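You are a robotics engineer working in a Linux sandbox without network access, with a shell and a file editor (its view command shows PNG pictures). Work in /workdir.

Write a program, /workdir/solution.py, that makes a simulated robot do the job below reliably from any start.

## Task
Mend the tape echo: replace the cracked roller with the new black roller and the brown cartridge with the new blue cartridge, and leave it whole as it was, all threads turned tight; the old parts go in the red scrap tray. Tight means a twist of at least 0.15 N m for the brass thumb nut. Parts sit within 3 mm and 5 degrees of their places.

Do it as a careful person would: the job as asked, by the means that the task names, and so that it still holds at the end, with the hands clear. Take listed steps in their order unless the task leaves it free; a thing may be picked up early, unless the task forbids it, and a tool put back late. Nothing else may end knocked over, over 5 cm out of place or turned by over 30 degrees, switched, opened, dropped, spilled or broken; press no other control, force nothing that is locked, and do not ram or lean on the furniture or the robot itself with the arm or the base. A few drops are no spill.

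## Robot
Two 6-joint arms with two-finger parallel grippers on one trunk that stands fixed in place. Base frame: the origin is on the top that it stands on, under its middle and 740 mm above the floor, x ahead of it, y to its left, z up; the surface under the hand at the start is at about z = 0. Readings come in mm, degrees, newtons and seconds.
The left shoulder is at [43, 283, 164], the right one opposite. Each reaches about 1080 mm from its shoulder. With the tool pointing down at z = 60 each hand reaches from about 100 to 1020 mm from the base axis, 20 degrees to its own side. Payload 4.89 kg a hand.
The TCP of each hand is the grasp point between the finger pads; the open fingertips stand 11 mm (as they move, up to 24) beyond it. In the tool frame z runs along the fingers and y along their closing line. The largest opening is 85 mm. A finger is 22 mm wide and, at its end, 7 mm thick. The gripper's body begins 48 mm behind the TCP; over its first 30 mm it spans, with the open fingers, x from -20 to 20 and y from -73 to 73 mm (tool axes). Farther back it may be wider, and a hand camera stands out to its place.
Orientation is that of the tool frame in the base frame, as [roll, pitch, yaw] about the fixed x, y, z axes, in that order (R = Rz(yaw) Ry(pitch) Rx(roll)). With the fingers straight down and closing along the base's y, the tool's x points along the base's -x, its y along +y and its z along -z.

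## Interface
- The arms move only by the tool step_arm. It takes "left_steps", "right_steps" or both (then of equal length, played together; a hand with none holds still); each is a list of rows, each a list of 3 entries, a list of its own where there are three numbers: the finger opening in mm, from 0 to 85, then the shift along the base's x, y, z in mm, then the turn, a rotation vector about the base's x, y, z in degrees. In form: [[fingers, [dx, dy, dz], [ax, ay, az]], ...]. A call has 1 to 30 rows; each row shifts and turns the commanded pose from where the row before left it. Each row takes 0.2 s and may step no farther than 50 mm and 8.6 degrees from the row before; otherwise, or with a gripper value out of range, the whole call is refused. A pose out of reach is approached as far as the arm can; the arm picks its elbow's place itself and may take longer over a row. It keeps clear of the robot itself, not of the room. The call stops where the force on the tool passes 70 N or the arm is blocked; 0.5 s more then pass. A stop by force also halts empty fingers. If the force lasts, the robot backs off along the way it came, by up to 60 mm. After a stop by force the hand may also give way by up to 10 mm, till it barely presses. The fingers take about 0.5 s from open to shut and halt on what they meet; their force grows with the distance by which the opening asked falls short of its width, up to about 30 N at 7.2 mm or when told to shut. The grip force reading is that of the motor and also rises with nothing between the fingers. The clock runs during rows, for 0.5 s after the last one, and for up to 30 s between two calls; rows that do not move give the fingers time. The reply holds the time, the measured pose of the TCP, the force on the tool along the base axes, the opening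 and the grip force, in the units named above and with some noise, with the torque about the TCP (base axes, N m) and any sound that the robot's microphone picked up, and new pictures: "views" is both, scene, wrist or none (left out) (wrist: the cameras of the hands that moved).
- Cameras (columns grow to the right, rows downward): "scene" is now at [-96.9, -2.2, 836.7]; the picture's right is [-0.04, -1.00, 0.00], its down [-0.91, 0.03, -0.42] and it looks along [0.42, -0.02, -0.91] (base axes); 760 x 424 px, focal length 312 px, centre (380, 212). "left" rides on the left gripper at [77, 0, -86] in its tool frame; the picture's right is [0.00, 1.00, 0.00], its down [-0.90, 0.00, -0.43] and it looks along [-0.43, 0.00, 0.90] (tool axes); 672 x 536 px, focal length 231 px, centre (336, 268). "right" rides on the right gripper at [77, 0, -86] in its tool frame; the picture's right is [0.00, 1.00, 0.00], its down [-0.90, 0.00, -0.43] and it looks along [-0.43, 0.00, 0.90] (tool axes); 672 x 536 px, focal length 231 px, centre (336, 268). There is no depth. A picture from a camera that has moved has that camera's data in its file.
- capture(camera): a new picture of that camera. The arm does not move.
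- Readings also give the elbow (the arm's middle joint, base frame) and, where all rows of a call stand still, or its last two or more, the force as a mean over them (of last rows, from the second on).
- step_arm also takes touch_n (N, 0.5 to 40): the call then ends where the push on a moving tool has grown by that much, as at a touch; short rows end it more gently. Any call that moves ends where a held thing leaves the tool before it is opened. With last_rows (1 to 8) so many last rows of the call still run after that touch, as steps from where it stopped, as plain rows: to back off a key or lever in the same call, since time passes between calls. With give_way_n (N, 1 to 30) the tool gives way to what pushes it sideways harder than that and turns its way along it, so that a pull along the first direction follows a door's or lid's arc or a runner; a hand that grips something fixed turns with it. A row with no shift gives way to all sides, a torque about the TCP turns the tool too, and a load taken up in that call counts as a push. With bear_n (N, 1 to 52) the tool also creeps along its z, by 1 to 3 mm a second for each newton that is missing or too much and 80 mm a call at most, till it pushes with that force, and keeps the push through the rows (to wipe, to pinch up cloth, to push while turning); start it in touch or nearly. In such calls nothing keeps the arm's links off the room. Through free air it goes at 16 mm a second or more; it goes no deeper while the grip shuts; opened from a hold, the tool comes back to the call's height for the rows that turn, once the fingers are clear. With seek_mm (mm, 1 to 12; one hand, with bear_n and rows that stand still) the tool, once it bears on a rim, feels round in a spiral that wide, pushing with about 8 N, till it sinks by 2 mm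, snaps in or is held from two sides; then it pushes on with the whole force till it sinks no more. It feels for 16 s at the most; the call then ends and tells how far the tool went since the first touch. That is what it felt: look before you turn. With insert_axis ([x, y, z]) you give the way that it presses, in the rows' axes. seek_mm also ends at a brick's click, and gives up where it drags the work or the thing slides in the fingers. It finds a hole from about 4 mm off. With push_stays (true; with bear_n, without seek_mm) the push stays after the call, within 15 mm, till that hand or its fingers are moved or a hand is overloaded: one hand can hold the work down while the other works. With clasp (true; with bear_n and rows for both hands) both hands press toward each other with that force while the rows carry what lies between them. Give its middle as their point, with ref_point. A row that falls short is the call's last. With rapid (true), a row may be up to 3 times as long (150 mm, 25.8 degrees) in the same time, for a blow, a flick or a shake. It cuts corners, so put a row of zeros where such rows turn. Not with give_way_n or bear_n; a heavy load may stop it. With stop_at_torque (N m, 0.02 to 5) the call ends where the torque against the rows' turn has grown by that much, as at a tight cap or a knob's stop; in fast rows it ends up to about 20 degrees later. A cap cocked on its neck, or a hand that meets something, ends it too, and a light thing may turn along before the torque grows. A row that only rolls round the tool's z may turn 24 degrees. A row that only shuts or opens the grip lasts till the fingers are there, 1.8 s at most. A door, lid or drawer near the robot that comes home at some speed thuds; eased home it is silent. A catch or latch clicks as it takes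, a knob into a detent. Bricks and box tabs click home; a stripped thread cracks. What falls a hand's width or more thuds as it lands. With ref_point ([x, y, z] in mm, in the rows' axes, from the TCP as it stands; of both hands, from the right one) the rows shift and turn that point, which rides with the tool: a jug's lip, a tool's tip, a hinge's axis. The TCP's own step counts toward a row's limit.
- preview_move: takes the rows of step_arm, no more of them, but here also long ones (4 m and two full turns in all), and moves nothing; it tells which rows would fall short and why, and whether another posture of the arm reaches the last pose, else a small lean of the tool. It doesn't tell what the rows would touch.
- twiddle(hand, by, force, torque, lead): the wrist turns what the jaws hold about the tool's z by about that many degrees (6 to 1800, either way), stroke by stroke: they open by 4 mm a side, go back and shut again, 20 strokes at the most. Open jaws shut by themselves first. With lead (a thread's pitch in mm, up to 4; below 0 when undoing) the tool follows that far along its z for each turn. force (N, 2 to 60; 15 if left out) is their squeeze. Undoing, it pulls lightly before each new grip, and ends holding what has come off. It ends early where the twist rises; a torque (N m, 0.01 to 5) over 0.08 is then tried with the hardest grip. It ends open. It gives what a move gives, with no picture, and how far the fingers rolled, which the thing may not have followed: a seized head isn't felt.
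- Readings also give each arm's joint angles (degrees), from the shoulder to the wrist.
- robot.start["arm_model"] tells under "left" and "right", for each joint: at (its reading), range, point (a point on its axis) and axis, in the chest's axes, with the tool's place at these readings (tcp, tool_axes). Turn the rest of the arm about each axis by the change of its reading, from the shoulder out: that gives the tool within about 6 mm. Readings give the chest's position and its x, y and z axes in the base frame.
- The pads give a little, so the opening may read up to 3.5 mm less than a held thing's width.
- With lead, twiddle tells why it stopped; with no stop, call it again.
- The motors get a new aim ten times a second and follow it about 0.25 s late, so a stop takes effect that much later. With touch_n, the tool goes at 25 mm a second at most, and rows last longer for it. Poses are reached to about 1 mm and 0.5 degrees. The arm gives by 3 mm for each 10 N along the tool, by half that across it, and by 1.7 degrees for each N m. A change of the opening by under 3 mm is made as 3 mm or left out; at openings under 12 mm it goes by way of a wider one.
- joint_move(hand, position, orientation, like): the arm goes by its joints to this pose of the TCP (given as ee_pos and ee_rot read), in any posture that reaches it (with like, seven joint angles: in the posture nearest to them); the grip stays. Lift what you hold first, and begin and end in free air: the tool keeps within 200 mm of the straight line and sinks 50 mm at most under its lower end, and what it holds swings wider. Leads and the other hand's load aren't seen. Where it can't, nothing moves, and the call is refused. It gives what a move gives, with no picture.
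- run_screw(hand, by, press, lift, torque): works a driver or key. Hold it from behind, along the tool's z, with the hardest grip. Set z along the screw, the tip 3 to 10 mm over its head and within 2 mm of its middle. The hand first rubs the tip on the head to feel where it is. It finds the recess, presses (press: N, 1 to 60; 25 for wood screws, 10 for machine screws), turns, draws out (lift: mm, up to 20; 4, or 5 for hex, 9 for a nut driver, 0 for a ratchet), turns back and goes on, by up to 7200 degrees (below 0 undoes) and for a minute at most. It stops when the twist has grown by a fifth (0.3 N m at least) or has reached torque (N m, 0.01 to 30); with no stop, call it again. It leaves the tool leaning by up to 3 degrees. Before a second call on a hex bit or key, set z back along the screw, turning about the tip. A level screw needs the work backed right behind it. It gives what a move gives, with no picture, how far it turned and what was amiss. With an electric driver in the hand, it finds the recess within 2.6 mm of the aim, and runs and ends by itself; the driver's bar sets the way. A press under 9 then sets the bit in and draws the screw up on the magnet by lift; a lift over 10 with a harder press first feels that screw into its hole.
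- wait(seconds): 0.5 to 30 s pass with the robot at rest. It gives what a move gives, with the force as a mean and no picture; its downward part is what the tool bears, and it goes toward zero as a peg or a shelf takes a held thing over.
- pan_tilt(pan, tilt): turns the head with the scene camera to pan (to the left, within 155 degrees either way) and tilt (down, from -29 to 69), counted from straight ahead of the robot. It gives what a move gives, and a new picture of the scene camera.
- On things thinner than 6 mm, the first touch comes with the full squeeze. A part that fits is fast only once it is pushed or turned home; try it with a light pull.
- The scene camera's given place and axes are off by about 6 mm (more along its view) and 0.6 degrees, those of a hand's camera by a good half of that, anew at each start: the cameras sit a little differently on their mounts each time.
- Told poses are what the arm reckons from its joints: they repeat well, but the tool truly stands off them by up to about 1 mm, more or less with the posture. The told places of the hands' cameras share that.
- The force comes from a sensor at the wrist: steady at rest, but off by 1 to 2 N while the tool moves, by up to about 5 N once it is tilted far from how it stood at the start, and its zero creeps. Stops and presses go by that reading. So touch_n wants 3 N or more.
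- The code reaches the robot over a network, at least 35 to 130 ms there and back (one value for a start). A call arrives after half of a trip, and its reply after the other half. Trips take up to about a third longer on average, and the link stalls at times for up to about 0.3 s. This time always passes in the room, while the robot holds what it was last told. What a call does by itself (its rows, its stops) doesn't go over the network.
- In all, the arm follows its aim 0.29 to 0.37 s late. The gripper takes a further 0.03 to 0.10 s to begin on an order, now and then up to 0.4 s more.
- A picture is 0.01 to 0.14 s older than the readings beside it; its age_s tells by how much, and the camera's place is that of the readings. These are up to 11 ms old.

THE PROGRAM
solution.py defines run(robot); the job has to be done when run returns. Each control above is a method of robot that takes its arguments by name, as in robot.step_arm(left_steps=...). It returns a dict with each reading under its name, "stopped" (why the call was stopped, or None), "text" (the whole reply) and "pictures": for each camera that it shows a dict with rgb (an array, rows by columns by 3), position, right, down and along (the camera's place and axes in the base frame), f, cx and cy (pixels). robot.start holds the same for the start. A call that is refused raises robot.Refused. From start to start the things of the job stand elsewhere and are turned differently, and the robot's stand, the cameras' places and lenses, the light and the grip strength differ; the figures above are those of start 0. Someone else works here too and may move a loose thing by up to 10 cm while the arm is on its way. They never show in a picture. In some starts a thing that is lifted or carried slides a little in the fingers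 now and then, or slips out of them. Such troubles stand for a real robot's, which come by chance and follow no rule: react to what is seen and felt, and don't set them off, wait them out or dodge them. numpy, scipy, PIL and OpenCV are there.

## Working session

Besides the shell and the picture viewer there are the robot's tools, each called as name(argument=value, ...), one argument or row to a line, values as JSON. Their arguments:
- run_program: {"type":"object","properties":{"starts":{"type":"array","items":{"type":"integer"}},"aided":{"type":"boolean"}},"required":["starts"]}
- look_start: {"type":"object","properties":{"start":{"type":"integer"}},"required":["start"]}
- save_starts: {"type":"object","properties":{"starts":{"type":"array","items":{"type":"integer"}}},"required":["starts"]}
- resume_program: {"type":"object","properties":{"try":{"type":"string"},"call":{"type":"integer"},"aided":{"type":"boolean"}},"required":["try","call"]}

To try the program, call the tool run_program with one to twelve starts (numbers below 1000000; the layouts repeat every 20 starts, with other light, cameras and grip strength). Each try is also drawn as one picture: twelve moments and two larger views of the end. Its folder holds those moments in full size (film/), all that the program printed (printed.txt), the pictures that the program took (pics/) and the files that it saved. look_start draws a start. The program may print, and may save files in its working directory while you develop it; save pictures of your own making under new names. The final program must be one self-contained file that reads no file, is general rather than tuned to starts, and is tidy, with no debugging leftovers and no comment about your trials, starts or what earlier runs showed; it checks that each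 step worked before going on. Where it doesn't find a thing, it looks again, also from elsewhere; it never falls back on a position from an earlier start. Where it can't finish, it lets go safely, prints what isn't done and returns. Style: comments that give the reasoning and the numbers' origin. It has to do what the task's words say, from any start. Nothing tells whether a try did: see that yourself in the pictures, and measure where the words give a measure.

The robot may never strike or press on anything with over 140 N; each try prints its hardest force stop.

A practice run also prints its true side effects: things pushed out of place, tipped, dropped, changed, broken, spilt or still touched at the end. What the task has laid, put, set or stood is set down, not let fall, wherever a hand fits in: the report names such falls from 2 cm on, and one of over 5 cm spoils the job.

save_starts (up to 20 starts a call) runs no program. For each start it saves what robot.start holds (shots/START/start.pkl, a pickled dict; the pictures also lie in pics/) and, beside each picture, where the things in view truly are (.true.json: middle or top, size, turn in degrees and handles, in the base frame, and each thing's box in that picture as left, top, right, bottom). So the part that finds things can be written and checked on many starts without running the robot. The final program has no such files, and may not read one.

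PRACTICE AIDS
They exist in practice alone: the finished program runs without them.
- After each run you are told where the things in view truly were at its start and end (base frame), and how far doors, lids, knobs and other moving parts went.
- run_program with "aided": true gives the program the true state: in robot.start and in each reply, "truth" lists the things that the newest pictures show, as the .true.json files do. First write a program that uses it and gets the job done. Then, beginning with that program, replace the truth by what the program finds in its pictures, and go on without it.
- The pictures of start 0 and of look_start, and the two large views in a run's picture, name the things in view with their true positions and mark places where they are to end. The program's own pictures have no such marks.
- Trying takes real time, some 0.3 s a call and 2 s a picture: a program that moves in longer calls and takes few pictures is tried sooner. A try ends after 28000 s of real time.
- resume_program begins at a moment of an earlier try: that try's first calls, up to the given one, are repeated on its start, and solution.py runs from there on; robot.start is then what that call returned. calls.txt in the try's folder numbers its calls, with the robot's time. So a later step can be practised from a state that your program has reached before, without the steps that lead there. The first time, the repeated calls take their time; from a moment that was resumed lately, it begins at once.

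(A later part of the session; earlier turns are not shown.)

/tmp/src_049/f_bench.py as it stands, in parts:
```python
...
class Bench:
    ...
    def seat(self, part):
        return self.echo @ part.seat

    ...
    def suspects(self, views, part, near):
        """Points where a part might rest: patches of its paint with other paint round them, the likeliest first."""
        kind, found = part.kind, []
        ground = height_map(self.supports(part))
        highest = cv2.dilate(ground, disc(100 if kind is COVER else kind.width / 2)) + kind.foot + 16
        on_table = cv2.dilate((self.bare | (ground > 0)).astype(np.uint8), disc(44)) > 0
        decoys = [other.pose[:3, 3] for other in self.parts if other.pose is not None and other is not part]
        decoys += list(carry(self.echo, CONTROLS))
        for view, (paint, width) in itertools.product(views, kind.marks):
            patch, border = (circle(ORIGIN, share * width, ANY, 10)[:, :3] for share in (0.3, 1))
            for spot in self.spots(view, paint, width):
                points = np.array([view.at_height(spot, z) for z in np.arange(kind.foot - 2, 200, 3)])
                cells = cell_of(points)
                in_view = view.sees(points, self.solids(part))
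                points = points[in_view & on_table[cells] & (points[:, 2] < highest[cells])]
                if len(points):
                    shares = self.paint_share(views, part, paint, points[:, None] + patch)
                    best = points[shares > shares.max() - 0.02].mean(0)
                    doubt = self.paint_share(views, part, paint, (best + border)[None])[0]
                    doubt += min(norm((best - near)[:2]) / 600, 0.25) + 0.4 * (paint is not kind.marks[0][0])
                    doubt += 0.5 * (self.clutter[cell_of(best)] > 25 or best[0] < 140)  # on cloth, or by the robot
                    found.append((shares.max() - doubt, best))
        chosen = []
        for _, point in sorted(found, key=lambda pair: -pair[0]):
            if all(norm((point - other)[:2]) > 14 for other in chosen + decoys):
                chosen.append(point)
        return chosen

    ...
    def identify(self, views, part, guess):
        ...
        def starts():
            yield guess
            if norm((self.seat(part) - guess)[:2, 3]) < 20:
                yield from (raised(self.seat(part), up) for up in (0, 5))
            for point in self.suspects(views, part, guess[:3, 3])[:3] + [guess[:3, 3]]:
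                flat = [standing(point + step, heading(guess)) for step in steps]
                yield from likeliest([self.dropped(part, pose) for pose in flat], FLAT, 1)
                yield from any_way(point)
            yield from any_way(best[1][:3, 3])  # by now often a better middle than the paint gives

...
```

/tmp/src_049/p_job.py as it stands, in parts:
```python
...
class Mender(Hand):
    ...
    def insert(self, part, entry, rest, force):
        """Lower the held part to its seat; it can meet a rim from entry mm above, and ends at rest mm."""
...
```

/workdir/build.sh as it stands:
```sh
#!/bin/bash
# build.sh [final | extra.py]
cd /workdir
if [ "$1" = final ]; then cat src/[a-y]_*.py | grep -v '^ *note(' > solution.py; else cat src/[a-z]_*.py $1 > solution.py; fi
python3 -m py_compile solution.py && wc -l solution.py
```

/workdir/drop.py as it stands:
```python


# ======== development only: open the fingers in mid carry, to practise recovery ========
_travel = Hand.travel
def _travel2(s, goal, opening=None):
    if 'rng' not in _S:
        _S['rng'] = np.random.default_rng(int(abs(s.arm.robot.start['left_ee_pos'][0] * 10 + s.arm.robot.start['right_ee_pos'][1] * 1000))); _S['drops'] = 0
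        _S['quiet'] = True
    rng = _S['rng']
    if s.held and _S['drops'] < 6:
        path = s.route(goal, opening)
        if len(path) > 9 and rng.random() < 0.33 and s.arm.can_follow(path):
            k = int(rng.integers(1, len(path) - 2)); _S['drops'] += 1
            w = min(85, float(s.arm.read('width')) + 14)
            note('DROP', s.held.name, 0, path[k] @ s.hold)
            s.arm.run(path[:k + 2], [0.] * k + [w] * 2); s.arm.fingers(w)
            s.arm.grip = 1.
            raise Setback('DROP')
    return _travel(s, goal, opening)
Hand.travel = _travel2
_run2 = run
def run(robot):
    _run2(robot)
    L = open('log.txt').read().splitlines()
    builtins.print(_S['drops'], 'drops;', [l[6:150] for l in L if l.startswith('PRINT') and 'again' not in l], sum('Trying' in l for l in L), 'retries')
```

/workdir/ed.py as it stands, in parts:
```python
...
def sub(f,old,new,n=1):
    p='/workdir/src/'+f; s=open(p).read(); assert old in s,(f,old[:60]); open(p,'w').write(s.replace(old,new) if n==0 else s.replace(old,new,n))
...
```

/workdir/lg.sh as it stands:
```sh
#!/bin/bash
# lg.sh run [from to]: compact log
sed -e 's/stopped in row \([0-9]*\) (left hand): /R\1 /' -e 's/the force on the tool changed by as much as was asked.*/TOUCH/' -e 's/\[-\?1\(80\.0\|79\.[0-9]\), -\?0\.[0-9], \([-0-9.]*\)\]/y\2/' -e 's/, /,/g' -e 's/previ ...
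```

run_program(
  starts=[43314,22304,40012,47706,48809,51103],
  aided=true,
)

```text
start 43314: the program ran to its end; ended at 589 s after 371 calls; force stops 0; side effects: none; picture: runs/050_start43314/film.png
truly, at the start (base frame, mm): green tape echo middle [249.0, -13.0, 65.0], turned -95.0 degrees; new black roller middle [250.0, 185.0, 15.0], turned -90.0 degrees; blue cartridge middle [202.0, 284.0, 18.0], turned 34.0 degrees; cream head cover middle [277.0, -15.0, 107.0], turned -95.0 degrees; brass thumb nut middle [285.0, 69.0, 122.0], turned -95.0 degrees; brass thumb nut middle [269.0, -100.0, 122.0], turned -95.0 degrees; scrap tray top [254.0, -271.0, 4.0], turned -92.0 degrees; tape echo leaflet middle [480.0, -20.0, 133.0], turned -90.0 degrees; napkin middle [482.0, 362.0, 18.0], its own corners [[506.0, 471.0, 1.0], [462.0, 389.0, 2.0], [446.0, 230.0, 1.0], [534.0, 339.0, 1.0]], 26% lying open; green t-shirt middle [466.0, -397.0, 34.0], its own corners (two of the hem, then the upper outer ends) [[397.0, -397.0, 2.0], [454.0, -397.0, 1.0], [494.0, -491.0, 1.0], [407.0, -315.0, 5.0]], the middle of its top edge [557.0, -403.0, 2.0], 21% lying open
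truly, at the end (base frame, mm): green tape echo middle [249.0, -13.0, 65.0], turned -95.0 degrees; new black roller middle [257.0, -51.0, 90.0], turned -31.0 degrees; blue cartridge middle [202.0, 284.0, 18.0], turned 34.0 degrees; cream head cover middle [368.0, 493.0, 27.0], turned -90.0 degrees; red roller cap middle [257.0, -51.0, 102.0], turned -110.0 degrees; brass thumb nut middle [345.0, 237.0, 7.0], turned -23.0 degrees; brass thumb nut middle [352.0, 349.0, 7.0], turned -23.0 degrees; cracked roller middle [265.0, -236.0, 11.0], turned -89.0 degrees; brown cartridge middle [280.0, 17.0, 90.0], turned -95.0 degrees; scrap tray top [254.0, -271.0, 4.0], turned -92.0 degrees; tape echo leaflet middle [480.0, -20.0, 133.0], turned -90.0 degrees
1 drops; ['The tape echo is mended, and the old parts are in the tray.'] 1 retries

start 22304: the program ran to its end; ended at 594 s after 383 calls; force stops 0; side effects: none; picture: runs/050_start22304/film.png
truly, at the start (base frame, mm): green tape echo middle [208.0, -31.0, 65.0], turned -79.0 degrees; new black roller middle [331.0, 163.0, 15.0], turned -176.0 degrees; blue cartridge middle [331.0, 314.0, 17.0], turned -102.0 degrees; cream head cover middle [235.0, -26.0, 107.0], turned -79.0 degrees; brass thumb nut middle [219.0, 58.0, 122.0], turned -79.0 degrees; brass thumb nut middle [251.0, -109.0, 122.0], turned -79.0 degrees; scrap tray top [331.0, -275.0, 4.0], turned -90.0 degrees; tape echo leaflet middle [580.0, -20.0, 133.0], turned -90.0 degrees; green t-shirt middle [566.0, -397.0, 34.0], its own corners (two of the hem, then the upper outer ends) [[497.0, -397.0, 2.0], [554.0, -397.0, 1.0], [595.0, -491.0, 1.0], [507.0, -315.0, 5.0]], the middle of its top edge [657.0, -402.0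, 2.0], 21% lying open; napkin middle [582.0, 362.0, 18.0], its own corners [[606.0, 471.0, 1.0], [562.0, 389.0, 2.0], [546.0, 230.0, 1.0], [634.0, 339.0, 1.0]], 26% lying open; spares board middle [345.0, 232.0, 4.0], turned -87.0 degrees
truly, at the end (base frame, mm): green tape echo middle [207.0, -31.0, 65.0], turned -79.0 degrees; new black roller middle [225.0, -66.0, 90.0], turned -176.0 degrees; blue cartridge middle [331.0, 314.0, 17.0], turned -102.0 degrees; cream head cover middle [409.0, 396.0, 27.0], turned -45.0 degrees; red roller cap middle [225.0, -66.0, 102.0], turned -94.0 degrees; brass thumb nut middle [392.0, 59.0, 7.0], turned 53.0 degrees; brass thumb nut middle [408.0, -29.0, 7.0], turned 97.0 degrees; cracked roller middle [312.0, -237.0, 11.0], turned -74.0 degrees; brown cartridge middle [229.0, 6.0, 90.0], turned -79.0 degrees; scrap tray top [331.0, -275.0, 4.0], turned -90.0 degrees
2 drops; ['The tape echo is mended, and the old parts are in the tray.'] 2 retries

start 40012: the program ran to its end; ended at 691 s after 438 calls; force stops 0; side effects: none; picture: runs/050_start40012/film.png
truly, at the start (base frame, mm): green tape echo middle [189.0, 36.0, 65.0], turned -77.0 degrees; new black roller middle [215.0, 283.0, 15.0], turned 73.0 degrees; blue cartridge middle [243.0, 353.0, 16.0], turned 75.0 degrees; cream head cover middle [216.0, 42.0, 107.0], turned -77.0 degrees; brass thumb nut middle [197.0, 125.0, 122.0], turned -77.0 degrees; brass thumb nut middle [235.0, -41.0, 122.0], turned -77.0 degrees; scrap tray top [226.0, -229.0, 4.0], turned -108.0 degrees; tape echo leaflet middle [430.0, 30.0, 133.0], turned -90.0 degrees; green t-shirt middle [416.0, -347.0, 34.0], its own corners (two of the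 hem, then the upper outer ends) [[347.0, -347.0, 2.0], [404.0, -347.0, 1.0], [445.0, -441.0, 1.0], [357.0, -265.0, 5.0]], the middle of its top edge [507.0, -352.0, 2.0], 21% lying open; napkin middle [432.0, 412.0, 18.0], its own corners [[456.0, 521.0, 1.0], [412.0, 439.0, 2.0], [396.0, 280.0, 1.0], [484.0, 389.0, 1.0]], 26% lying open
truly, at the end (base frame, mm): green tape echo middle [189.0, 36.0, 65.0], turned -77.0 degrees; new black roller middle [208.0, 1.0, 90.0], turned 73.0 degrees; blue cartridge middle [243.0, 353.0, 16.0], turned 75.0 degrees; cream head cover middle [328.0, 540.0, 27.0], turned -75.0 degrees; red roller cap middle [208.0, 1.0, 102.0], turned -93.0 degrees; brass thumb nut middle [288.0, 268.0, 7.0], turned -8.0 degrees; brass thumb nut middle [328.0, 397.0, 7.0], turned -22.0 degrees; cracked roller middle [225.0, -188.0, 11.0], turned -87.0 degrees; brown cartridge middle [209.0, 73.0, 90.0], turned -77.0 degrees; scrap tray top [226.0, -229.0, 4.0], turned -108.0 degrees; tape echo leaflet middle [430.0, 30.0, 133.0], turned -90.0 degrees
2 drops; ['The tape echo is mended, and the old parts are in the tray.'] 3 retries

start 47706: the program ran to its end; ended at 450 s after 264 calls; force stops 0; side effects: none; picture: runs/050_start47706/film.png
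truly, at the start (base frame, mm): green tape echo middle [184.0, -76.0, 65.0], turned -97.0 degrees; new black roller middle [275.0, 169.0, 13.0], turned 20.0 degrees; blue cartridge middle [350.0, 256.0, 18.0], turned 15.0 degrees; cream head cover middle [212.0, -79.0, 107.0], turned -97.0 degrees; brass thumb nut middle [222.0, 5.0, 122.0], turned -97.0 degrees; brass thumb nut middle [202.0, -163.0, 122.0], turned -97.0 degrees; scrap tray top [307.0, -325.0, 4.0], turned -78.0 degrees; green t-shirt middle [516.0, -447.0, 34.0], its own corners (two of the hem, then the upper outer ends) [[447.0, -447.0, 2.0], [504.0, -447.0, 1.0], [545.0, -541.0, 1.0], [457.0, -365.0, 5.0]], the middle of its top edge [607.0, -452.0, 2.0], 21% lying open; tape echo leaflet middle [533.0, -65.0, 133.0], turned -90.0 degrees; red scrap tray middle [307.0, -325.0, 13.0], turned -78.0 degrees; napkin middle [532.0, 312.0, 18.0], its own corners [[556.0, 421.0, 1.0], [512.0, 339.0, 2.0], [496.0, 180.0, 1.0], [584.0, 289.0, 1.0]], 26% lying open
truly, at the end (base frame, mm): green tape echo middle [184.0, -76.0, 65.0], turned -97.0 degrees; new black roller middle [275.0, 169.0, 13.0], turned 20.0 degrees; blue cartridge middle [350.0, 256.0, 18.0], turned 15.0 degrees; cream head cover middle [359.0, -44.0, 27.0], turned -90.0 degrees; red roller cap middle [191.0, -115.0, 103.0], turned -97.0 degrees; brass thumb nut middle [200.0, 165.0, 7.0], turned 82.0 degrees; brass thumb nut middle [367.0, -181.0, 7.0], turned -8.0 degrees; cracked roller middle [191.0, -115.0, 90.0], turned -97.0 degrees; brown cartridge middle [216.0, -47.0, 90.0], turned -97.0 degrees; scrap tray top [307.0, -325.0, 4.0], turned -78.0 degrees
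1 drops; ['Stopped: the red cap is not to be seen. Not done: pull off the red cap; scrap the cracked roller; fit the new roller; click on the red cap.'] 1 retries

start 48809: the program ran to its end; ended at 668 s after 449 calls; force stops 0; side effects: none; picture: runs/050_start48809/film.png
truly, at the start (base frame, mm): green tape echo middle [242.0, -60.0, 65.0], turned -88.0 degrees; new black roller middle [408.0, 124.0, 15.0], turned -78.0 degrees; blue cartridge middle [393.0, 232.0, 18.0], turned 169.0 degrees; cream head cover middle [270.0, -59.0, 107.0], turned -88.0 degrees; brass thumb nut middle [267.0, 26.0, 122.0], turned -88.0 degrees; brass thumb nut middle [273.0, -144.0, 122.0], turned -88.0 degrees; scrap tray top [380.0, -319.0, 4.0], turned -105.0 degrees; tape echo leaflet middle [633.0, -78.0, 133.0], turned -91.0 degrees; green t-shirt middle [616.0, -447.0, 34.0], its own corners (two of the hem, then the upper outer ends) [[547.0, -447.0, 2.0], [604.0, -447.0, 1.0], [645.0, -541.0, 1.0], [557.0, -365.0, 5.0]], the middle of its top edge [707.0, -452.0, 2.0], 21% lying open; spares board middle [370.0, 178.0, 4.0], turned -96.0 degrees; napkin middle [632.0, 312.0, 18.0], its own corners [[656.0, 421.0, 1.0], [612.0, 339.0, 2.0], [596.0, 180.0, 1.0], [684.0, 289.0, 1.0]], 26% lying open; red scrap tray middle [380.0, -319.0, 13.0], turned -105.0 degrees
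truly, at the end (base frame, mm): green tape echo middle [242.0, -60.0, 65.0], turned -88.0 degrees; new black roller middle [254.0, -98.0, 90.0], turned -78.0 degrees; blue cartridge middle [393.0, 232.0, 18.0], turned 169.0 degrees; cream head cover middle [367.0, 404.0, 27.0], turned -90.0 degrees; red roller cap middle [254.0, -97.0, 102.0], turned 170.0 degrees; brass thumb nut middle [248.0, 187.0, 7.0], turned -20.0 degrees; brass thumb nut middle [378.0, -183.0, 7.0], turned 47.0 degrees; cracked roller middle [368.0, -277.0, 11.0], turned -59.0 degrees; brown cartridge middle [269.0, -27.0, 90.0], turned -88.0 degrees; scrap tray top [380.0, -319.0, 4.0], turned -105.0 degrees
3 drops; ['The tape echo is mended, and the old parts are in the tray.'] 3 retries

start 51103: the program ran to its end; ended at 599 s after 396 calls; force stops 0; side effects: none; picture: runs/050_start51103/film.png
truly, at the start (base frame, mm): green tape echo middle [286.0, 31.0, 65.0], turned -93.0 degrees; new black roller middle [402.0, 259.0, 15.0], turned 96.0 degrees; blue cartridge middle [322.0, 325.0, 18.0], turned -105.0 degrees; cream head cover middle [314.0, 30.0, 107.0], turned -93.0 degrees; brass thumb nut middle [318.0, 115.0, 122.0], turned -93.0 degrees; brass thumb nut middle [310.0, -55.0, 122.0], turned -93.0 degrees; scrap tray top [323.0, -228.0, 4.0], turned -117.0 degrees; napkin middle [582.0, 412.0, 18.0], its own corners [[606.0, 521.0, 1.0], [562.0, 439.0, 2.0], [546.0, 280.0, 1.0], [634.0, 389.0, 1.0]], 26% lying open; green t-shirt middle [566.0, -347.0, 34.0], its own corners (two of the hem, then the upper outer ends) [[497.0, -347.0, 2.0], [554.0, -347.0, 1.0], [594.0, -441.0, 1.0], [507.0, -265.0, 5.0]], the middle of its top edge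 [657.0, -353.0, 2.0], 21% lying open; tape echo leaflet middle [585.0, 51.0, 133.0], turned -90.0 degrees; spares board middle [351.0, 285.0, 4.0], turned -86.0 degrees; red scrap tray middle [323.0, -228.0, 13.0], turned -117.0 degrees
truly, at the end (base frame, mm): green tape echo middle [286.0, 31.0, 65.0], turned -93.0 degrees; new black roller middle [296.0, -7.0, 90.0], turned 96.0 degrees; blue cartridge middle [322.0, 325.0, 18.0], turned -105.0 degrees; cream head cover middle [369.0, 492.0, 27.0], turned -90.0 degrees; red roller cap middle [295.0, -7.0, 102.0], turned -176.0 degrees; brass thumb nut middle [447.0, 308.0, 7.0], turned -22.0 degrees; brass thumb nut middle [215.0, -188.0, 7.0], turned -8.0 degrees; cracked roller middle [329.0, -188.0, 11.0], turned -74.0 degrees; brown cartridge middle [316.0, 62.0, 90.0], turned -93.0 degrees; scrap tray top [323.0, -228.0, 4.0], turned -117.0 degrees; tape echo leaflet middle [585.0, 51.0, 133.0], turned -90.0 degrees
1 drops; ['The tape echo is mended, and the old parts are in the tray.'] 1 retries
```

```bash
cd /workdir; grep -h "ends" runs/050_*/log.txt; grep -n "\*\|PRINT" runs/050_start47706/log.txt | sed -n '/DROP/,$p' | cut -c1-170 | head -30; grep "\* .*cap" runs/050_start47706/log.txt | head -8 | cut -c1-170
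```

```text
  * 390 ends red cap 2.00 [442.5 -16.7   8.5] tilt 83.9 yaw -117.6 | err [ 0.7 -0.2  0.6] t86 y157.0 [0.43 0.9  0.11]
  * 240 ends red cap 2.00 [337.8 -71.7  87. ] tilt 90.9 yaw 67.0 | err [-0.3 -0.2 -1.1] t88 y162.0 [-0.28 -0.96 -0.02]
162:  * 216 DROP red cap 0.00 [ 206.6 -124.5  145.8] tilt 0.1 yaw -6.4 | err [15.6 -9.5 44.3] t0 y-97.0
165:PRINT Trying again: DROP.
170:  * 227 inspect red cap 0.14 [ 237.7 -134.6   93.5] tilt 86.3 yaw -15.0 | err [ 47.2 -19.6  -9.5] t0 y-97.0
182:  * 260 inspect red cap 0.27 [ 243.6 -303.    15.5] tilt 41.7 yaw 14.6
183:  * 260 trace Traceback (most recent call last):
196:PRINT Stopped: the red cap is not to be seen. Not done: pull off the red cap; scrap the cracked roller; fit the new roller; click on the red cap.
  * 202 inspect red cap 0.88 [ 191.2 -115.1  101.7] tilt 0.0 yaw -6.8 | err [ 0.2 -0.1  0.2] t0 y-97.0
  * 207 confirm red cap 0.85 [ 191.  -115.2  101.7] tilt 0.0 yaw -6.8 | err [ 0.  -0.2  0.2] t0 y-97.0
  * 210 confirm red cap 0.82 [ 190.7 -115.   101.7] tilt 0.0 yaw -6.8 | err [-0.3 -0.   0.2] t0 y-97.0
  * 212 hold red cap 0.76 [ 191.4 -115.2  100.8] tilt 0.0 yaw -6.9 | err [ 0.4 -0.2 -0.7] t0 y-97.0 [ 0.7  -0.51 -0.82  0.02  0.01 -0.  ]
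  * 216 DROP red cap 0.00 [ 206.6 -124.5  145.8] tilt 0.1 yaw -6.4 | err [15.6 -9.5 44.3] t0 y-97.0
  * 227 inspect red cap 0.14 [ 237.7 -134.6   93.5] tilt 86.3 yaw -15.0 | err [ 47.2 -19.6  -9.5] t0 y-97.0
  * 260 inspect red cap 0.27 [ 243.6 -303.    15.5] tilt 41.7 yaw 14.6
```

```bash
cd /workdir; cat > /tmp/e.py <<'E'
import sys; sys.path.insert(0,'/workdir')
from ed import *
sub('f_bench.py','''                    found.append((shares.max() - doubt, best))
''','''                    doubt += 2 * any(norm((best - decoy)[:2]) < 14 for decoy in decoys)  # though it may lie on one
                    found.append((shares.max() - doubt, best))
''')
sub('f_bench.py','for other in chosen + decoys):','for other in chosen):')
sub('f_bench.py','''            if norm((self.seat(part) - guess)[:2, 3]) < 20:''','''            if norm((self.seat(part) - guess)[:2, 3]) < 100:''')
E
python3 /tmp/e.py; ./build.sh dropcap.py; cat idtest.py; cat /tmp/flt.py; cat id2.py; cat /tmp/f2.py
```

```text
2139 solution.py
"""idtest.py pattern runs...: identify again on the recorded close views"""
exec(open('/workdir/dv.py').read())
import time
KEY={'red cap':'roller cap','new roller':'black roller','cover':'head cover'}; OFF={'nut':-1.6,'head cover':-20.4,'roller cap':.5}
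pat=sys.argv[1]
for run in sys.argv[2:]:
    R=Rec(run)
    for k,x in enumerate(R.notes):
        if x['tag']!='inspect' or not any(q in x['name'] for q in pat.split(',')): continue
        n=x['n']; b=R.bench(n,x); p=part_of(b,x['name']); V=R.last(n,2); key='nut' if 'nut' in p.name else KEY.get(p.name,p.name)
        if b.board is None or x['n']<62:
            H=[R.view(i,x['mount']) for i in R.caps[:3]]; b.find_board(H)
        ts=[t for v in V for t in tr(v.truth or [],key)]
        mid=np.mean([v.tool[:3,3] for v in V],0); t=min(ts,key=lambda t:norm((t['centre']-mid)[:2])) if ts else None
        near=t is not None and norm((t['centre']-mid)[:2])<90
        guess=shift(*(np.array(t['centre'])+(4,-3,4))) if near else shift(*mid[:2],10)
        if near and norm(guess[:3,3]-b.seat(p)[:3,3])<9: guess=b.seat(p)
        t0=time.time(); l,P=b.identify(V,p,guess); dt=time.time()-t0
        e=(carry(P,OFF.get(key,0)*Z)-t['centre']).round(1) if t else None
        print(run[9:],n,p.name,'near' if near else 'ABSENT','old %.2f new %.2f'%(x['score'],l),'tilt %.0f/%s'%(tilt(P),t and t['tilt']),e,'z',round(P[2,3]),'%.1fs'%dt)
import sys,re
n=0
for l in sys.stdin:
    m=re.search(r'old ([\d.]+) new ([\d.]+) tilt (\d+)/(\w+) (\[.*\]|None)',l)
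    if not m: print(l.rstrip()); continue
    o,nw,t,tt=float(m[1]),float(m[2]),int(m[3]),m[4]
    if tt=='None' or 'ABSENT' in l: continue
    e=max(abs(float(x)) for x in m[5].strip('[]').split()); tt=int(tt); d=abs(t-tt)
    if 'roller' in l: d=min(d,abs(180-t-tt))
    if d>10 or e>2.5 or nw<0.7 or tt>30: print(l.rstrip())
    else: n+=1
print(n,'fine')
"""id2.py runs...: identify again after drops, with the guess that the program had"""
from dv import *
import time
KEY={'red cap':'roller cap','new roller':'black roller','cover':'head cover'}; OFF={'nut':-1.6,'head cover':-20.4,'roller cap':.5}
pat=sys.argv[1]
for run in sys.argv[2:]:
    R=Rec(run); seen=set()
    for x in R.notes:
        if x['tag']!='inspect' or not any(q in x['name'] for q in pat.split(',')): continue
        n=x['n']; b=R.bench(n,x); p=part_of(b,x['name']); key='nut' if 'nut' in p.name else KEY.get(p.name,p.name)
        caps=[c for c in R.caps if c<=n][-2:]
        ts=[t for c in caps for t in tr(R.calls[c][2].get('truth') or [],key)]
        if not ts: continue
        mid=np.mean([R.reply(c)['left_ee_pos'] for c in caps],0); t=min(ts,key=lambda t:norm((t['centre']-mid)[:2]))
        if norm((t['centre']-mid)[:2])>90: continue
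        old=norm(carry(x['pose'],OFF.get(key,0)*Z)-t['centre'])
        odd=t['tilt']>4 and not (key.endswith('roller') and t['tilt']>176) or old>3
        tag=(p.name,tuple(t['centre']),x['score']>.6)
        if not odd or sum(s==tag for s in seen)>0 and old<3: continue
        seen.add(tag); V=R.last(n,2)
        guess=shift(*(np.array(t["centre"])+((9,-7,0) if not p.kind.is_round else (4,-3,4)))); t0=time.time(); l,P=b.identify(V,p,guess); dt=time.time()-t0
        print(run[1:3],run[9:],n,p.name[:12],'old %.2f t%.0f e%.0f | new %.2f t%.0f e%.1f | true t%s z%s'%(x['score'],tilt(x['pose']),old,l,tilt(P),norm(carry(P,OFF.get(key,0)*Z)-t['centre']),t['tilt'],t['centre'][2]),'%.0fs'%dt,flush=True)
import sys,re
n=0;T=0
for l in sys.stdin:
    m=re.search(r'new ([\d.]+) t(\d+) e([\d.]+) \| true t(\d+) z\S+ (\d+)s',l)
    if not m: print(l.rstrip()); continue
    s,t,e,tt=float(m[1]),int(m[2]),float(m[3]),int(m[4]); d=abs(t-tt); T+=int(m[5])
    if 'rol' in l: d=min(d,abs(180-t-tt))
    if d>12 or e>3 or s<.68: print(l.rstrip())
    else: n+=1
print(n,'fine',T,'s')
```

```bash
cd /workdir; sed -i 's/ts=\[t for c in caps/ts=[t for c in caps/' id2.py; (OMP_NUM_THREADS=1 python3 id2.py nut,cap,roller,cartridge,cover $(cd runs; ls -d 04[0-2]_*) > /tmp/id2_new.txt 2>&1 &)
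```

```text
(no output)
```

run_program(
  starts=[47706],
  aided=true,
)

```text
start 47706: the program ran to its end; ended at 774 s after 543 calls; force stops 0; side effects: none; picture: runs/051_start47706/film.png
truly, at the start (base frame, mm): green tape echo middle [184.0, -76.0, 65.0], turned -97.0 degrees; new black roller middle [275.0, 169.0, 13.0], turned 20.0 degrees; blue cartridge middle [350.0, 256.0, 18.0], turned 15.0 degrees; cream head cover middle [212.0, -79.0, 107.0], turned -97.0 degrees; brass thumb nut middle [222.0, 5.0, 122.0], turned -97.0 degrees; brass thumb nut middle [202.0, -163.0, 122.0], turned -97.0 degrees; scrap tray top [307.0, -325.0, 4.0], turned -78.0 degrees; green t-shirt middle [516.0, -447.0, 34.0], its own corners (two of the hem, then the upper outer ends) [[447.0, -447.0, 2.0], [504.0, -447.0, 1.0], [545.0, -541.0, 1.0], [457.0, -365.0, 5.0]], the middle of its top edge [607.0, -452.0, 2.0], 21% lying open; tape echo leaflet middle [533.0, -65.0, 133.0], turned -90.0 degrees; red scrap tray middle [307.0, -325.0, 13.0], turned -78.0 degrees; napkin middle [532.0, 312.0, 18.0], its own corners [[556.0, 421.0, 1.0], [512.0, 339.0, 2.0], [496.0, 180.0, 1.0], [584.0, 289.0, 1.0]], 26% lying open
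truly, at the end (base frame, mm): green tape echo middle [184.0, -76.0, 65.0], turned -97.0 degrees; new black roller middle [191.0, -115.0, 90.0], turned 23.0 degrees; blue cartridge middle [350.0, 256.0, 18.0], turned 15.0 degrees; cream head cover middle [359.0, -29.0, 27.0], turned -90.0 degrees; red roller cap middle [191.0, -115.0, 103.0], turned 53.0 degrees; brass thumb nut middle [193.0, 164.0, 7.0], turned -23.0 degrees; brass thumb nut middle [368.0, -163.0, 7.0], turned -8.0 degrees; cracked roller middle [319.0, -283.0, 11.0], turned -74.0 degrees; brown cartridge middle [216.0, -47.0, 90.0], turned -97.0 degrees; scrap tray top [307.0, -325.0, 4.0], turned -78.0 degrees
3 drops; ['The tape echo is mended, and the old parts are in the tray.'] 3 retries
```

```bash
cd /workdir; grep "\* .*\(cap\|DROP\)" runs/051_start47706/log.txt | cut -c1-150 | tail -42; ./lg.sh 051_start47706 525 545; for r in runs/050_*; do grep "seated red cap" $r/log.txt | cut -c1-150; done; grep -h -i "sound\|snap\|click" runs/050_*/log.txt | sed 's/.*\(sound\|heard\)/\1/' | cut -c1-200 | sort | uniq -c
```

```text
  * 233 inspect red cap 0.93 [ 191.2 -115.2  102.5] tilt 0.0 yaw -135.1 | err [ 0.2 -0.2  0. ] t0 y-97.0
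  * 238 confirm red cap 0.83 [ 191.2 -115.1  102.5] tilt 0.0 yaw 44.9 | err [ 0.2 -0.1  0. ] t0 y-97.0
  * 241 confirm red cap 0.84 [ 191.  -115.1  102.5] tilt 0.0 yaw 44.9 | err [ 0.  -0.1  0. ] t0 y-97.0
  * 243 hold red cap 0.87 [ 191.5 -115.5  101.9] tilt 0.0 yaw -6.7 | err [ 0.5 -0.5 -0.6] t0 y-97.0 [ 0.54 -0.46 -0.58 -0.03 -0.02  0.  ]
  * 247 DROP red cap 0.00 [ 351.9 -202.5   48. ] tilt 0.1 yaw -1.1 | err [160.9 -87.5 -54.5] t0 y-97.0
  * 258 inspect red cap 0.93 [ 338.3 -156.6    5.5] tilt 180.0 yaw -0.2 | err [ 0.3 -0.6 -1. ] t180 y26.0
  * 264 inspect red cap 0.95 [ 338.3 -156.4    5.5] tilt 180.0 yaw -0.2 | err [ 0.3 -0.4 -1. ] t180 y26.0
  * 264 done pull off the red cap  
  * 364 inspect red cap 0.98 [ 338.4 -156.5    5.5] tilt 180.0 yaw -0.2 | err [ 0.4 -0.5 -1. ] t180 y26.0
  * 369 confirm red cap 0.98 [ 338.5 -156.5    5.5] tilt 180.0 yaw -0.2 | err [ 0.5 -0.5 -1. ] t180 y26.0
  * 372 confirm red cap 0.84 [ 338.  -156.4    5.5] tilt 180.0 yaw -0.2 | err [ 0.  -0.4 -1. ] t180 y26.0
  * 374 hold red cap 0.85 [ 337.7 -156.4    5.8] tilt 179.9 yaw -0.2 | err [-0.3 -0.4 -0.7] t180 y26.0 [-0.42  0.29 -0.27  0.04  0.12 -0.  ]
  * 389 inspect red cap 0.95 [ 403.7 -214.     5.5] tilt 180.0 yaw 63.9 | err [ 0.7  0.  -1. ] t180 y81.0
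  * 395 confirm red cap 0.91 [ 403.8 -214.3    5.5] tilt 180.0 yaw 63.9 | err [ 0.8 -0.3 -1. ] t180 y81.0
  * 398 confirm red cap 0.81 [ 403.7 -214.1    5.5] tilt 180.0 yaw 63.9 | err [ 0.7 -0.1 -1. ] t180 y81.0
  * 400 hold red cap 0.64 [ 404.  -214.3    5.9] tilt 179.9 yaw 63.9 | err [ 0.  -0.3 -0.6] t180 y81.0 [-0.16  0.6  -0.4   0.06  0.05 -0.  ]
  * 404 DROP red cap 0.00 [ 395.9 -220.4   53.1] tilt 119.6 yaw 109.9 | err [-8.  -6.8 46.8] t180 y81.0
  * 415 inspect red cap 0.98 [ 408.4 -295.6    5.6] tilt 180.0 yaw 120.6 | err [ 0.4 -0.6 -0.9] t180 y-105.0
  * 421 inspect red cap 0.94 [ 408.4 -295.7    5.6] tilt 180.0 yaw 120.6 | err [ 0.4 -0.7 -0.9] t180 y-105.0
  * 426 confirm red cap 0.93 [ 408.4 -295.6    5.6] tilt 180.0 yaw 120.6 | err [ 0.4 -0.6 -0.9] t180 y-105.0
  * 431 hold red cap 0.00 [ 408.4 -295.5    5.6] tilt 180.0 yaw 120.6 [ 0. -0.  0.  0.  0. -0.]
  * 446 inspect red cap 0.79 [ 383.6 -213.7    8.3] tilt 87.6 yaw -74.5 | err [-0.2 -0.1  0.3] t86 y16.0
  * 452 ends red cap 2.00 [ 383.6 -213.7    8.3] tilt 87.6 yaw 105.5 | err [-0.2 -0.1  0.3] t86 y16.0 [ 0.28 -0.96  0.04]
  * 457 confirm red cap 0.87 [ 384.  -213.6    7.9] tilt 87.6 yaw 105.5 | err [ 0.1 -0.  -0.1] t86 y16.0
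  * 460 confirm red cap 0.83 [ 384.  -213.6    7.3] tilt 87.6 yaw 105.5 | err [ 0.2 -0.1 -0.7] t86 y16.0
  * 462 hold red cap 0.75 [ 384.8 -213.6    6.9] tilt 87.5 yaw 105.5 | err [ 1.  -1.  -1.1] t86 y17.0 [-0.43 -0.47  0.17 -0.03  0.1   0.  ]
  * 477 inspect red cap 0.71 [ 384.9 -222.5    8.8] tilt 98.9 yaw -60.6 | err [ 0.7 -0.   0.7] t86 y32.0
  * 483 inspect red cap 0.86 [ 384.8 -222.1    8.5] tilt 83.3 yaw -60.4 | err [ 1.  -0.5  0.6] t86 y32.0
  * 486 ends red cap 1.00 [ 384.8 -222.1    8.5] tilt 83.3 yaw 119.6 | err [ 1.  -0.5  0.6] t86 y32.0 [ 0.49 -0.87  0.12]
  * 491 confirm red cap 0.82 [ 384.9 -222.3    6. ] tilt 83.3 yaw 119.6 | err [ 1.2 -0.7 -2. ] t86 y32.0
  * 494 confirm red cap 0.80 [ 384.9 -222.2    6.4] tilt 83.3 yaw 119.6 | err [ 1.2 -0.7 -1.5] t86 y32.0
  * 496 hold red cap 0.76 [ 385.2 -222.5    6.4] tilt 83.4 yaw 119.6 | err [ 0.4 -1.9 -1.6] t86 y33.0 [-0.09  0.41  0.33  0.05 -0.08  0.  ]
  * 511 inspect red cap 0.87 [ 376.1 -212.7    5. ] tilt 0.0 yaw 119.9 | err [ 0.1 -0.7 -0.5] t0 y53.0
  * 516 confirm red cap 0.90 [ 376.  -212.5    5. ] tilt 0.0 yaw 119.9 | err [-0.  -0.5 -0.5] t0 y53.0
  * 519 confirm red cap 0.67 [ 375.7 -212.5    5. ] tilt 0.0 yaw 119.9 | err [-0.3 -0.5 -0.5] t0 y53.0
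  * 521 hold red cap 0.56 [ 375.4 -213.     5.2] tilt 0.0 yaw -6.9 | err [ 0.4  0.  -0.3] t0 y53.0 [-0.23 -0.43  0.19  0.01 -0.03  0.  ]
  * 525 hold red cap 0.85 [ 191.3 -115.6  121.2] tilt 0.0 yaw -6.9 | err [ 0.3 -0.6 -0.3] t0 y53.0 [ 0.36 -0.64 -0.23 -0.    0.03  0.  ]
  * 527 insert red cap -0.81 [ 191.1 -115.2  102.5] tilt 0.0 yaw -6.9 | err [  0.1  -0.2 -19. ] t0 y53.0
  * 532 press red cap 0.00 [ 190.6 -115.2  132.8] tilt 179.8 yaw 173.2 | err [-0.4 -0.2 10.3] t0 y53.0
  * 539 inspect red cap 0.92 [ 191.2 -115.4  102.2] tilt 0.0 yaw -6.9 | err [ 0.2 -0.4 -0.3] t0 y53.0
  * 539 seated red cap 0.00 [ 191.2 -115.4  102.2] tilt 0.0 yaw -6.9 | err [ 0.2 -0.4 -0.3] t0 y53.0 [0.36 0.42 0.02]
  * 539 done click on the red cap  
 * 525 hold red cap 0.85 [ 191.3 -115.6 121.2] yaw -6.9 | err [ 0.3 -0.6 -0.3] t0 y53.0 [ 0.36 -0.64 -0.23 -0. 0.03 0. ]
 * 525 echo echo 0.93 [184.7 -76.1 -0.2] yaw -6.9 | err [ 0.7 -0.1 -0.2] t0 y-97.0 [-0.03 -0.06 -0. -0. -0. 0.03]
526 t754 step 2 [190.6,-115.4,135.4] y173.1 F [-0.3,0.5,-0.1] w 15.6 
527 t755 step 4 touch_n=4 [190.9,-115.3,123.5] y173.1 F [-0.5,0.3,0.1] w 15.6 R4 TOUCH
 * 527 insert red cap -0.81 [ 191.1 -115.2 102.5] yaw -6.9 | err [ 0.1 -0.2 -19. ] t0 y53.0
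528 t757 step 3 [190.8,-115.3,123.5] y173.1 F [-0.3,0.4,-0.8] w 27.6 heard: snap
529 t758 step 4 [190.7,-114.9,163.3] y173.1 F [-0.3,0.2,-0.7] w 27.6 
531 t761 step 6 [190.7,-115.0,146.3] y173.1 F [0.0,0.5,-0.2] w 0.0 
532 t763 step 9 touch_n=40 [190.6,-115.2,132.8] y173.2 F [-0.7,0.6,2.5] w 0.0 R9 TOUCH
 * 532 press red cap 0.00 [ 190.6 -115.2 132.8] tilt 179.8 yaw 173.2 | err [-0.4 -0.2 10.3] t0 y53.0
533 t765 step 4 [190.8,-114.9,156.2] y173.2 F [-0.3,0.6,-0.3] w 0.0 
535 t768 step 6 [191.2,-115.1,167.1] y-179.9 F [0.0,1.0,0.1] w 85.2 
538 t769 step 5 [261.3,-115.1,201.6] y-179.9 F [-0.5,0.5,-0.3] w 85.2 
 * 539 inspect red cap 0.92 [ 191.2 -115.4 102.2] yaw -6.9 | err [ 0.2 -0.4 -0.3] t0 y53.0
 * 539 echo echo 0.97 [184.7 -76.1 -0.2] yaw -6.9 | err [ 0.7 -0. -0.2] t0 y-97.0 [-0.02 0.05 -0. -0. -0. -0.03]
 * 539 seated red cap 0.00 [ 191.2 -115.4 102.2] yaw -6.9 | err [ 0.2 -0.4 -0.3] t0 y53.0 [0.36 0.42 0.02]
 * 539 done click on the red cap 
PRINT The tape echo is mended,and the old parts are in the tray.
541 t771 step 4 [261.4,-115.3,231.7] y-179.9 F [0.1,0.1,-0.5] w 85.2 
543 t774 step 12 [430.2,120.5,499.5] y-179.9 F [-0.6,0.0,-0.6] w 85.2 
cpu 100.049817276
  * 379 seated red cap 0.00 [224.9 -64.8 101.9] tilt 0.0 yaw 10.5 | err [-0.1  1.2  0.4] t0 y-94.0 [ 0.14 -0.2   0.01]
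  * 434 seated red cap 0.00 [208.4   1.7 101.4] tilt 0.0 yaw 13.2 | err [ 0.4  0.7 -0.1] t0 y-93.0 [ 0.03 -0.01  0.01]
  * 367 seated red cap 0.00 [255.4 -51.  101.5] tilt 0.0 yaw -5.3 | err [-1.6 -0.  -0. ] t0 y-110.0 [0.12 0.02 0.01]
  * 445 seated red cap 0.00 [254.6 -97.8 101.8] tilt 0.0 yaw 2.0 | err [ 0.6 -0.8  0.3] t0 y170.0 [ 0.03 -0.24  0.01]
  * 392 seated red cap 0.00 [294.9  -7.  101.5] tilt 0.0 yaw -3.0 | err [-0.1 -0.   0. ] t0 y-176.0 [ 0.22 -0.35  0.01]
      1   * 367 done click on the red cap  
      1   * 379 done click on the red cap  
      1   * 392 done click on the red cap  
      1   * 434 done click on the red cap  
      1   * 445 done click on the red cap  
      1 PRINT Stopped: the red cap is not to be seen. Not done: pull off the red cap; scrap the cracked roller; fit the new roller; click on the red cap.
      5 heard: snap
```

```bash
cd /workdir; ./build.sh drop.py; python3 /tmp/f2.py < /tmp/id2_new.txt; pgrep -f id2.py
```

```text
2137 solution.py
119 fine 592 s
```

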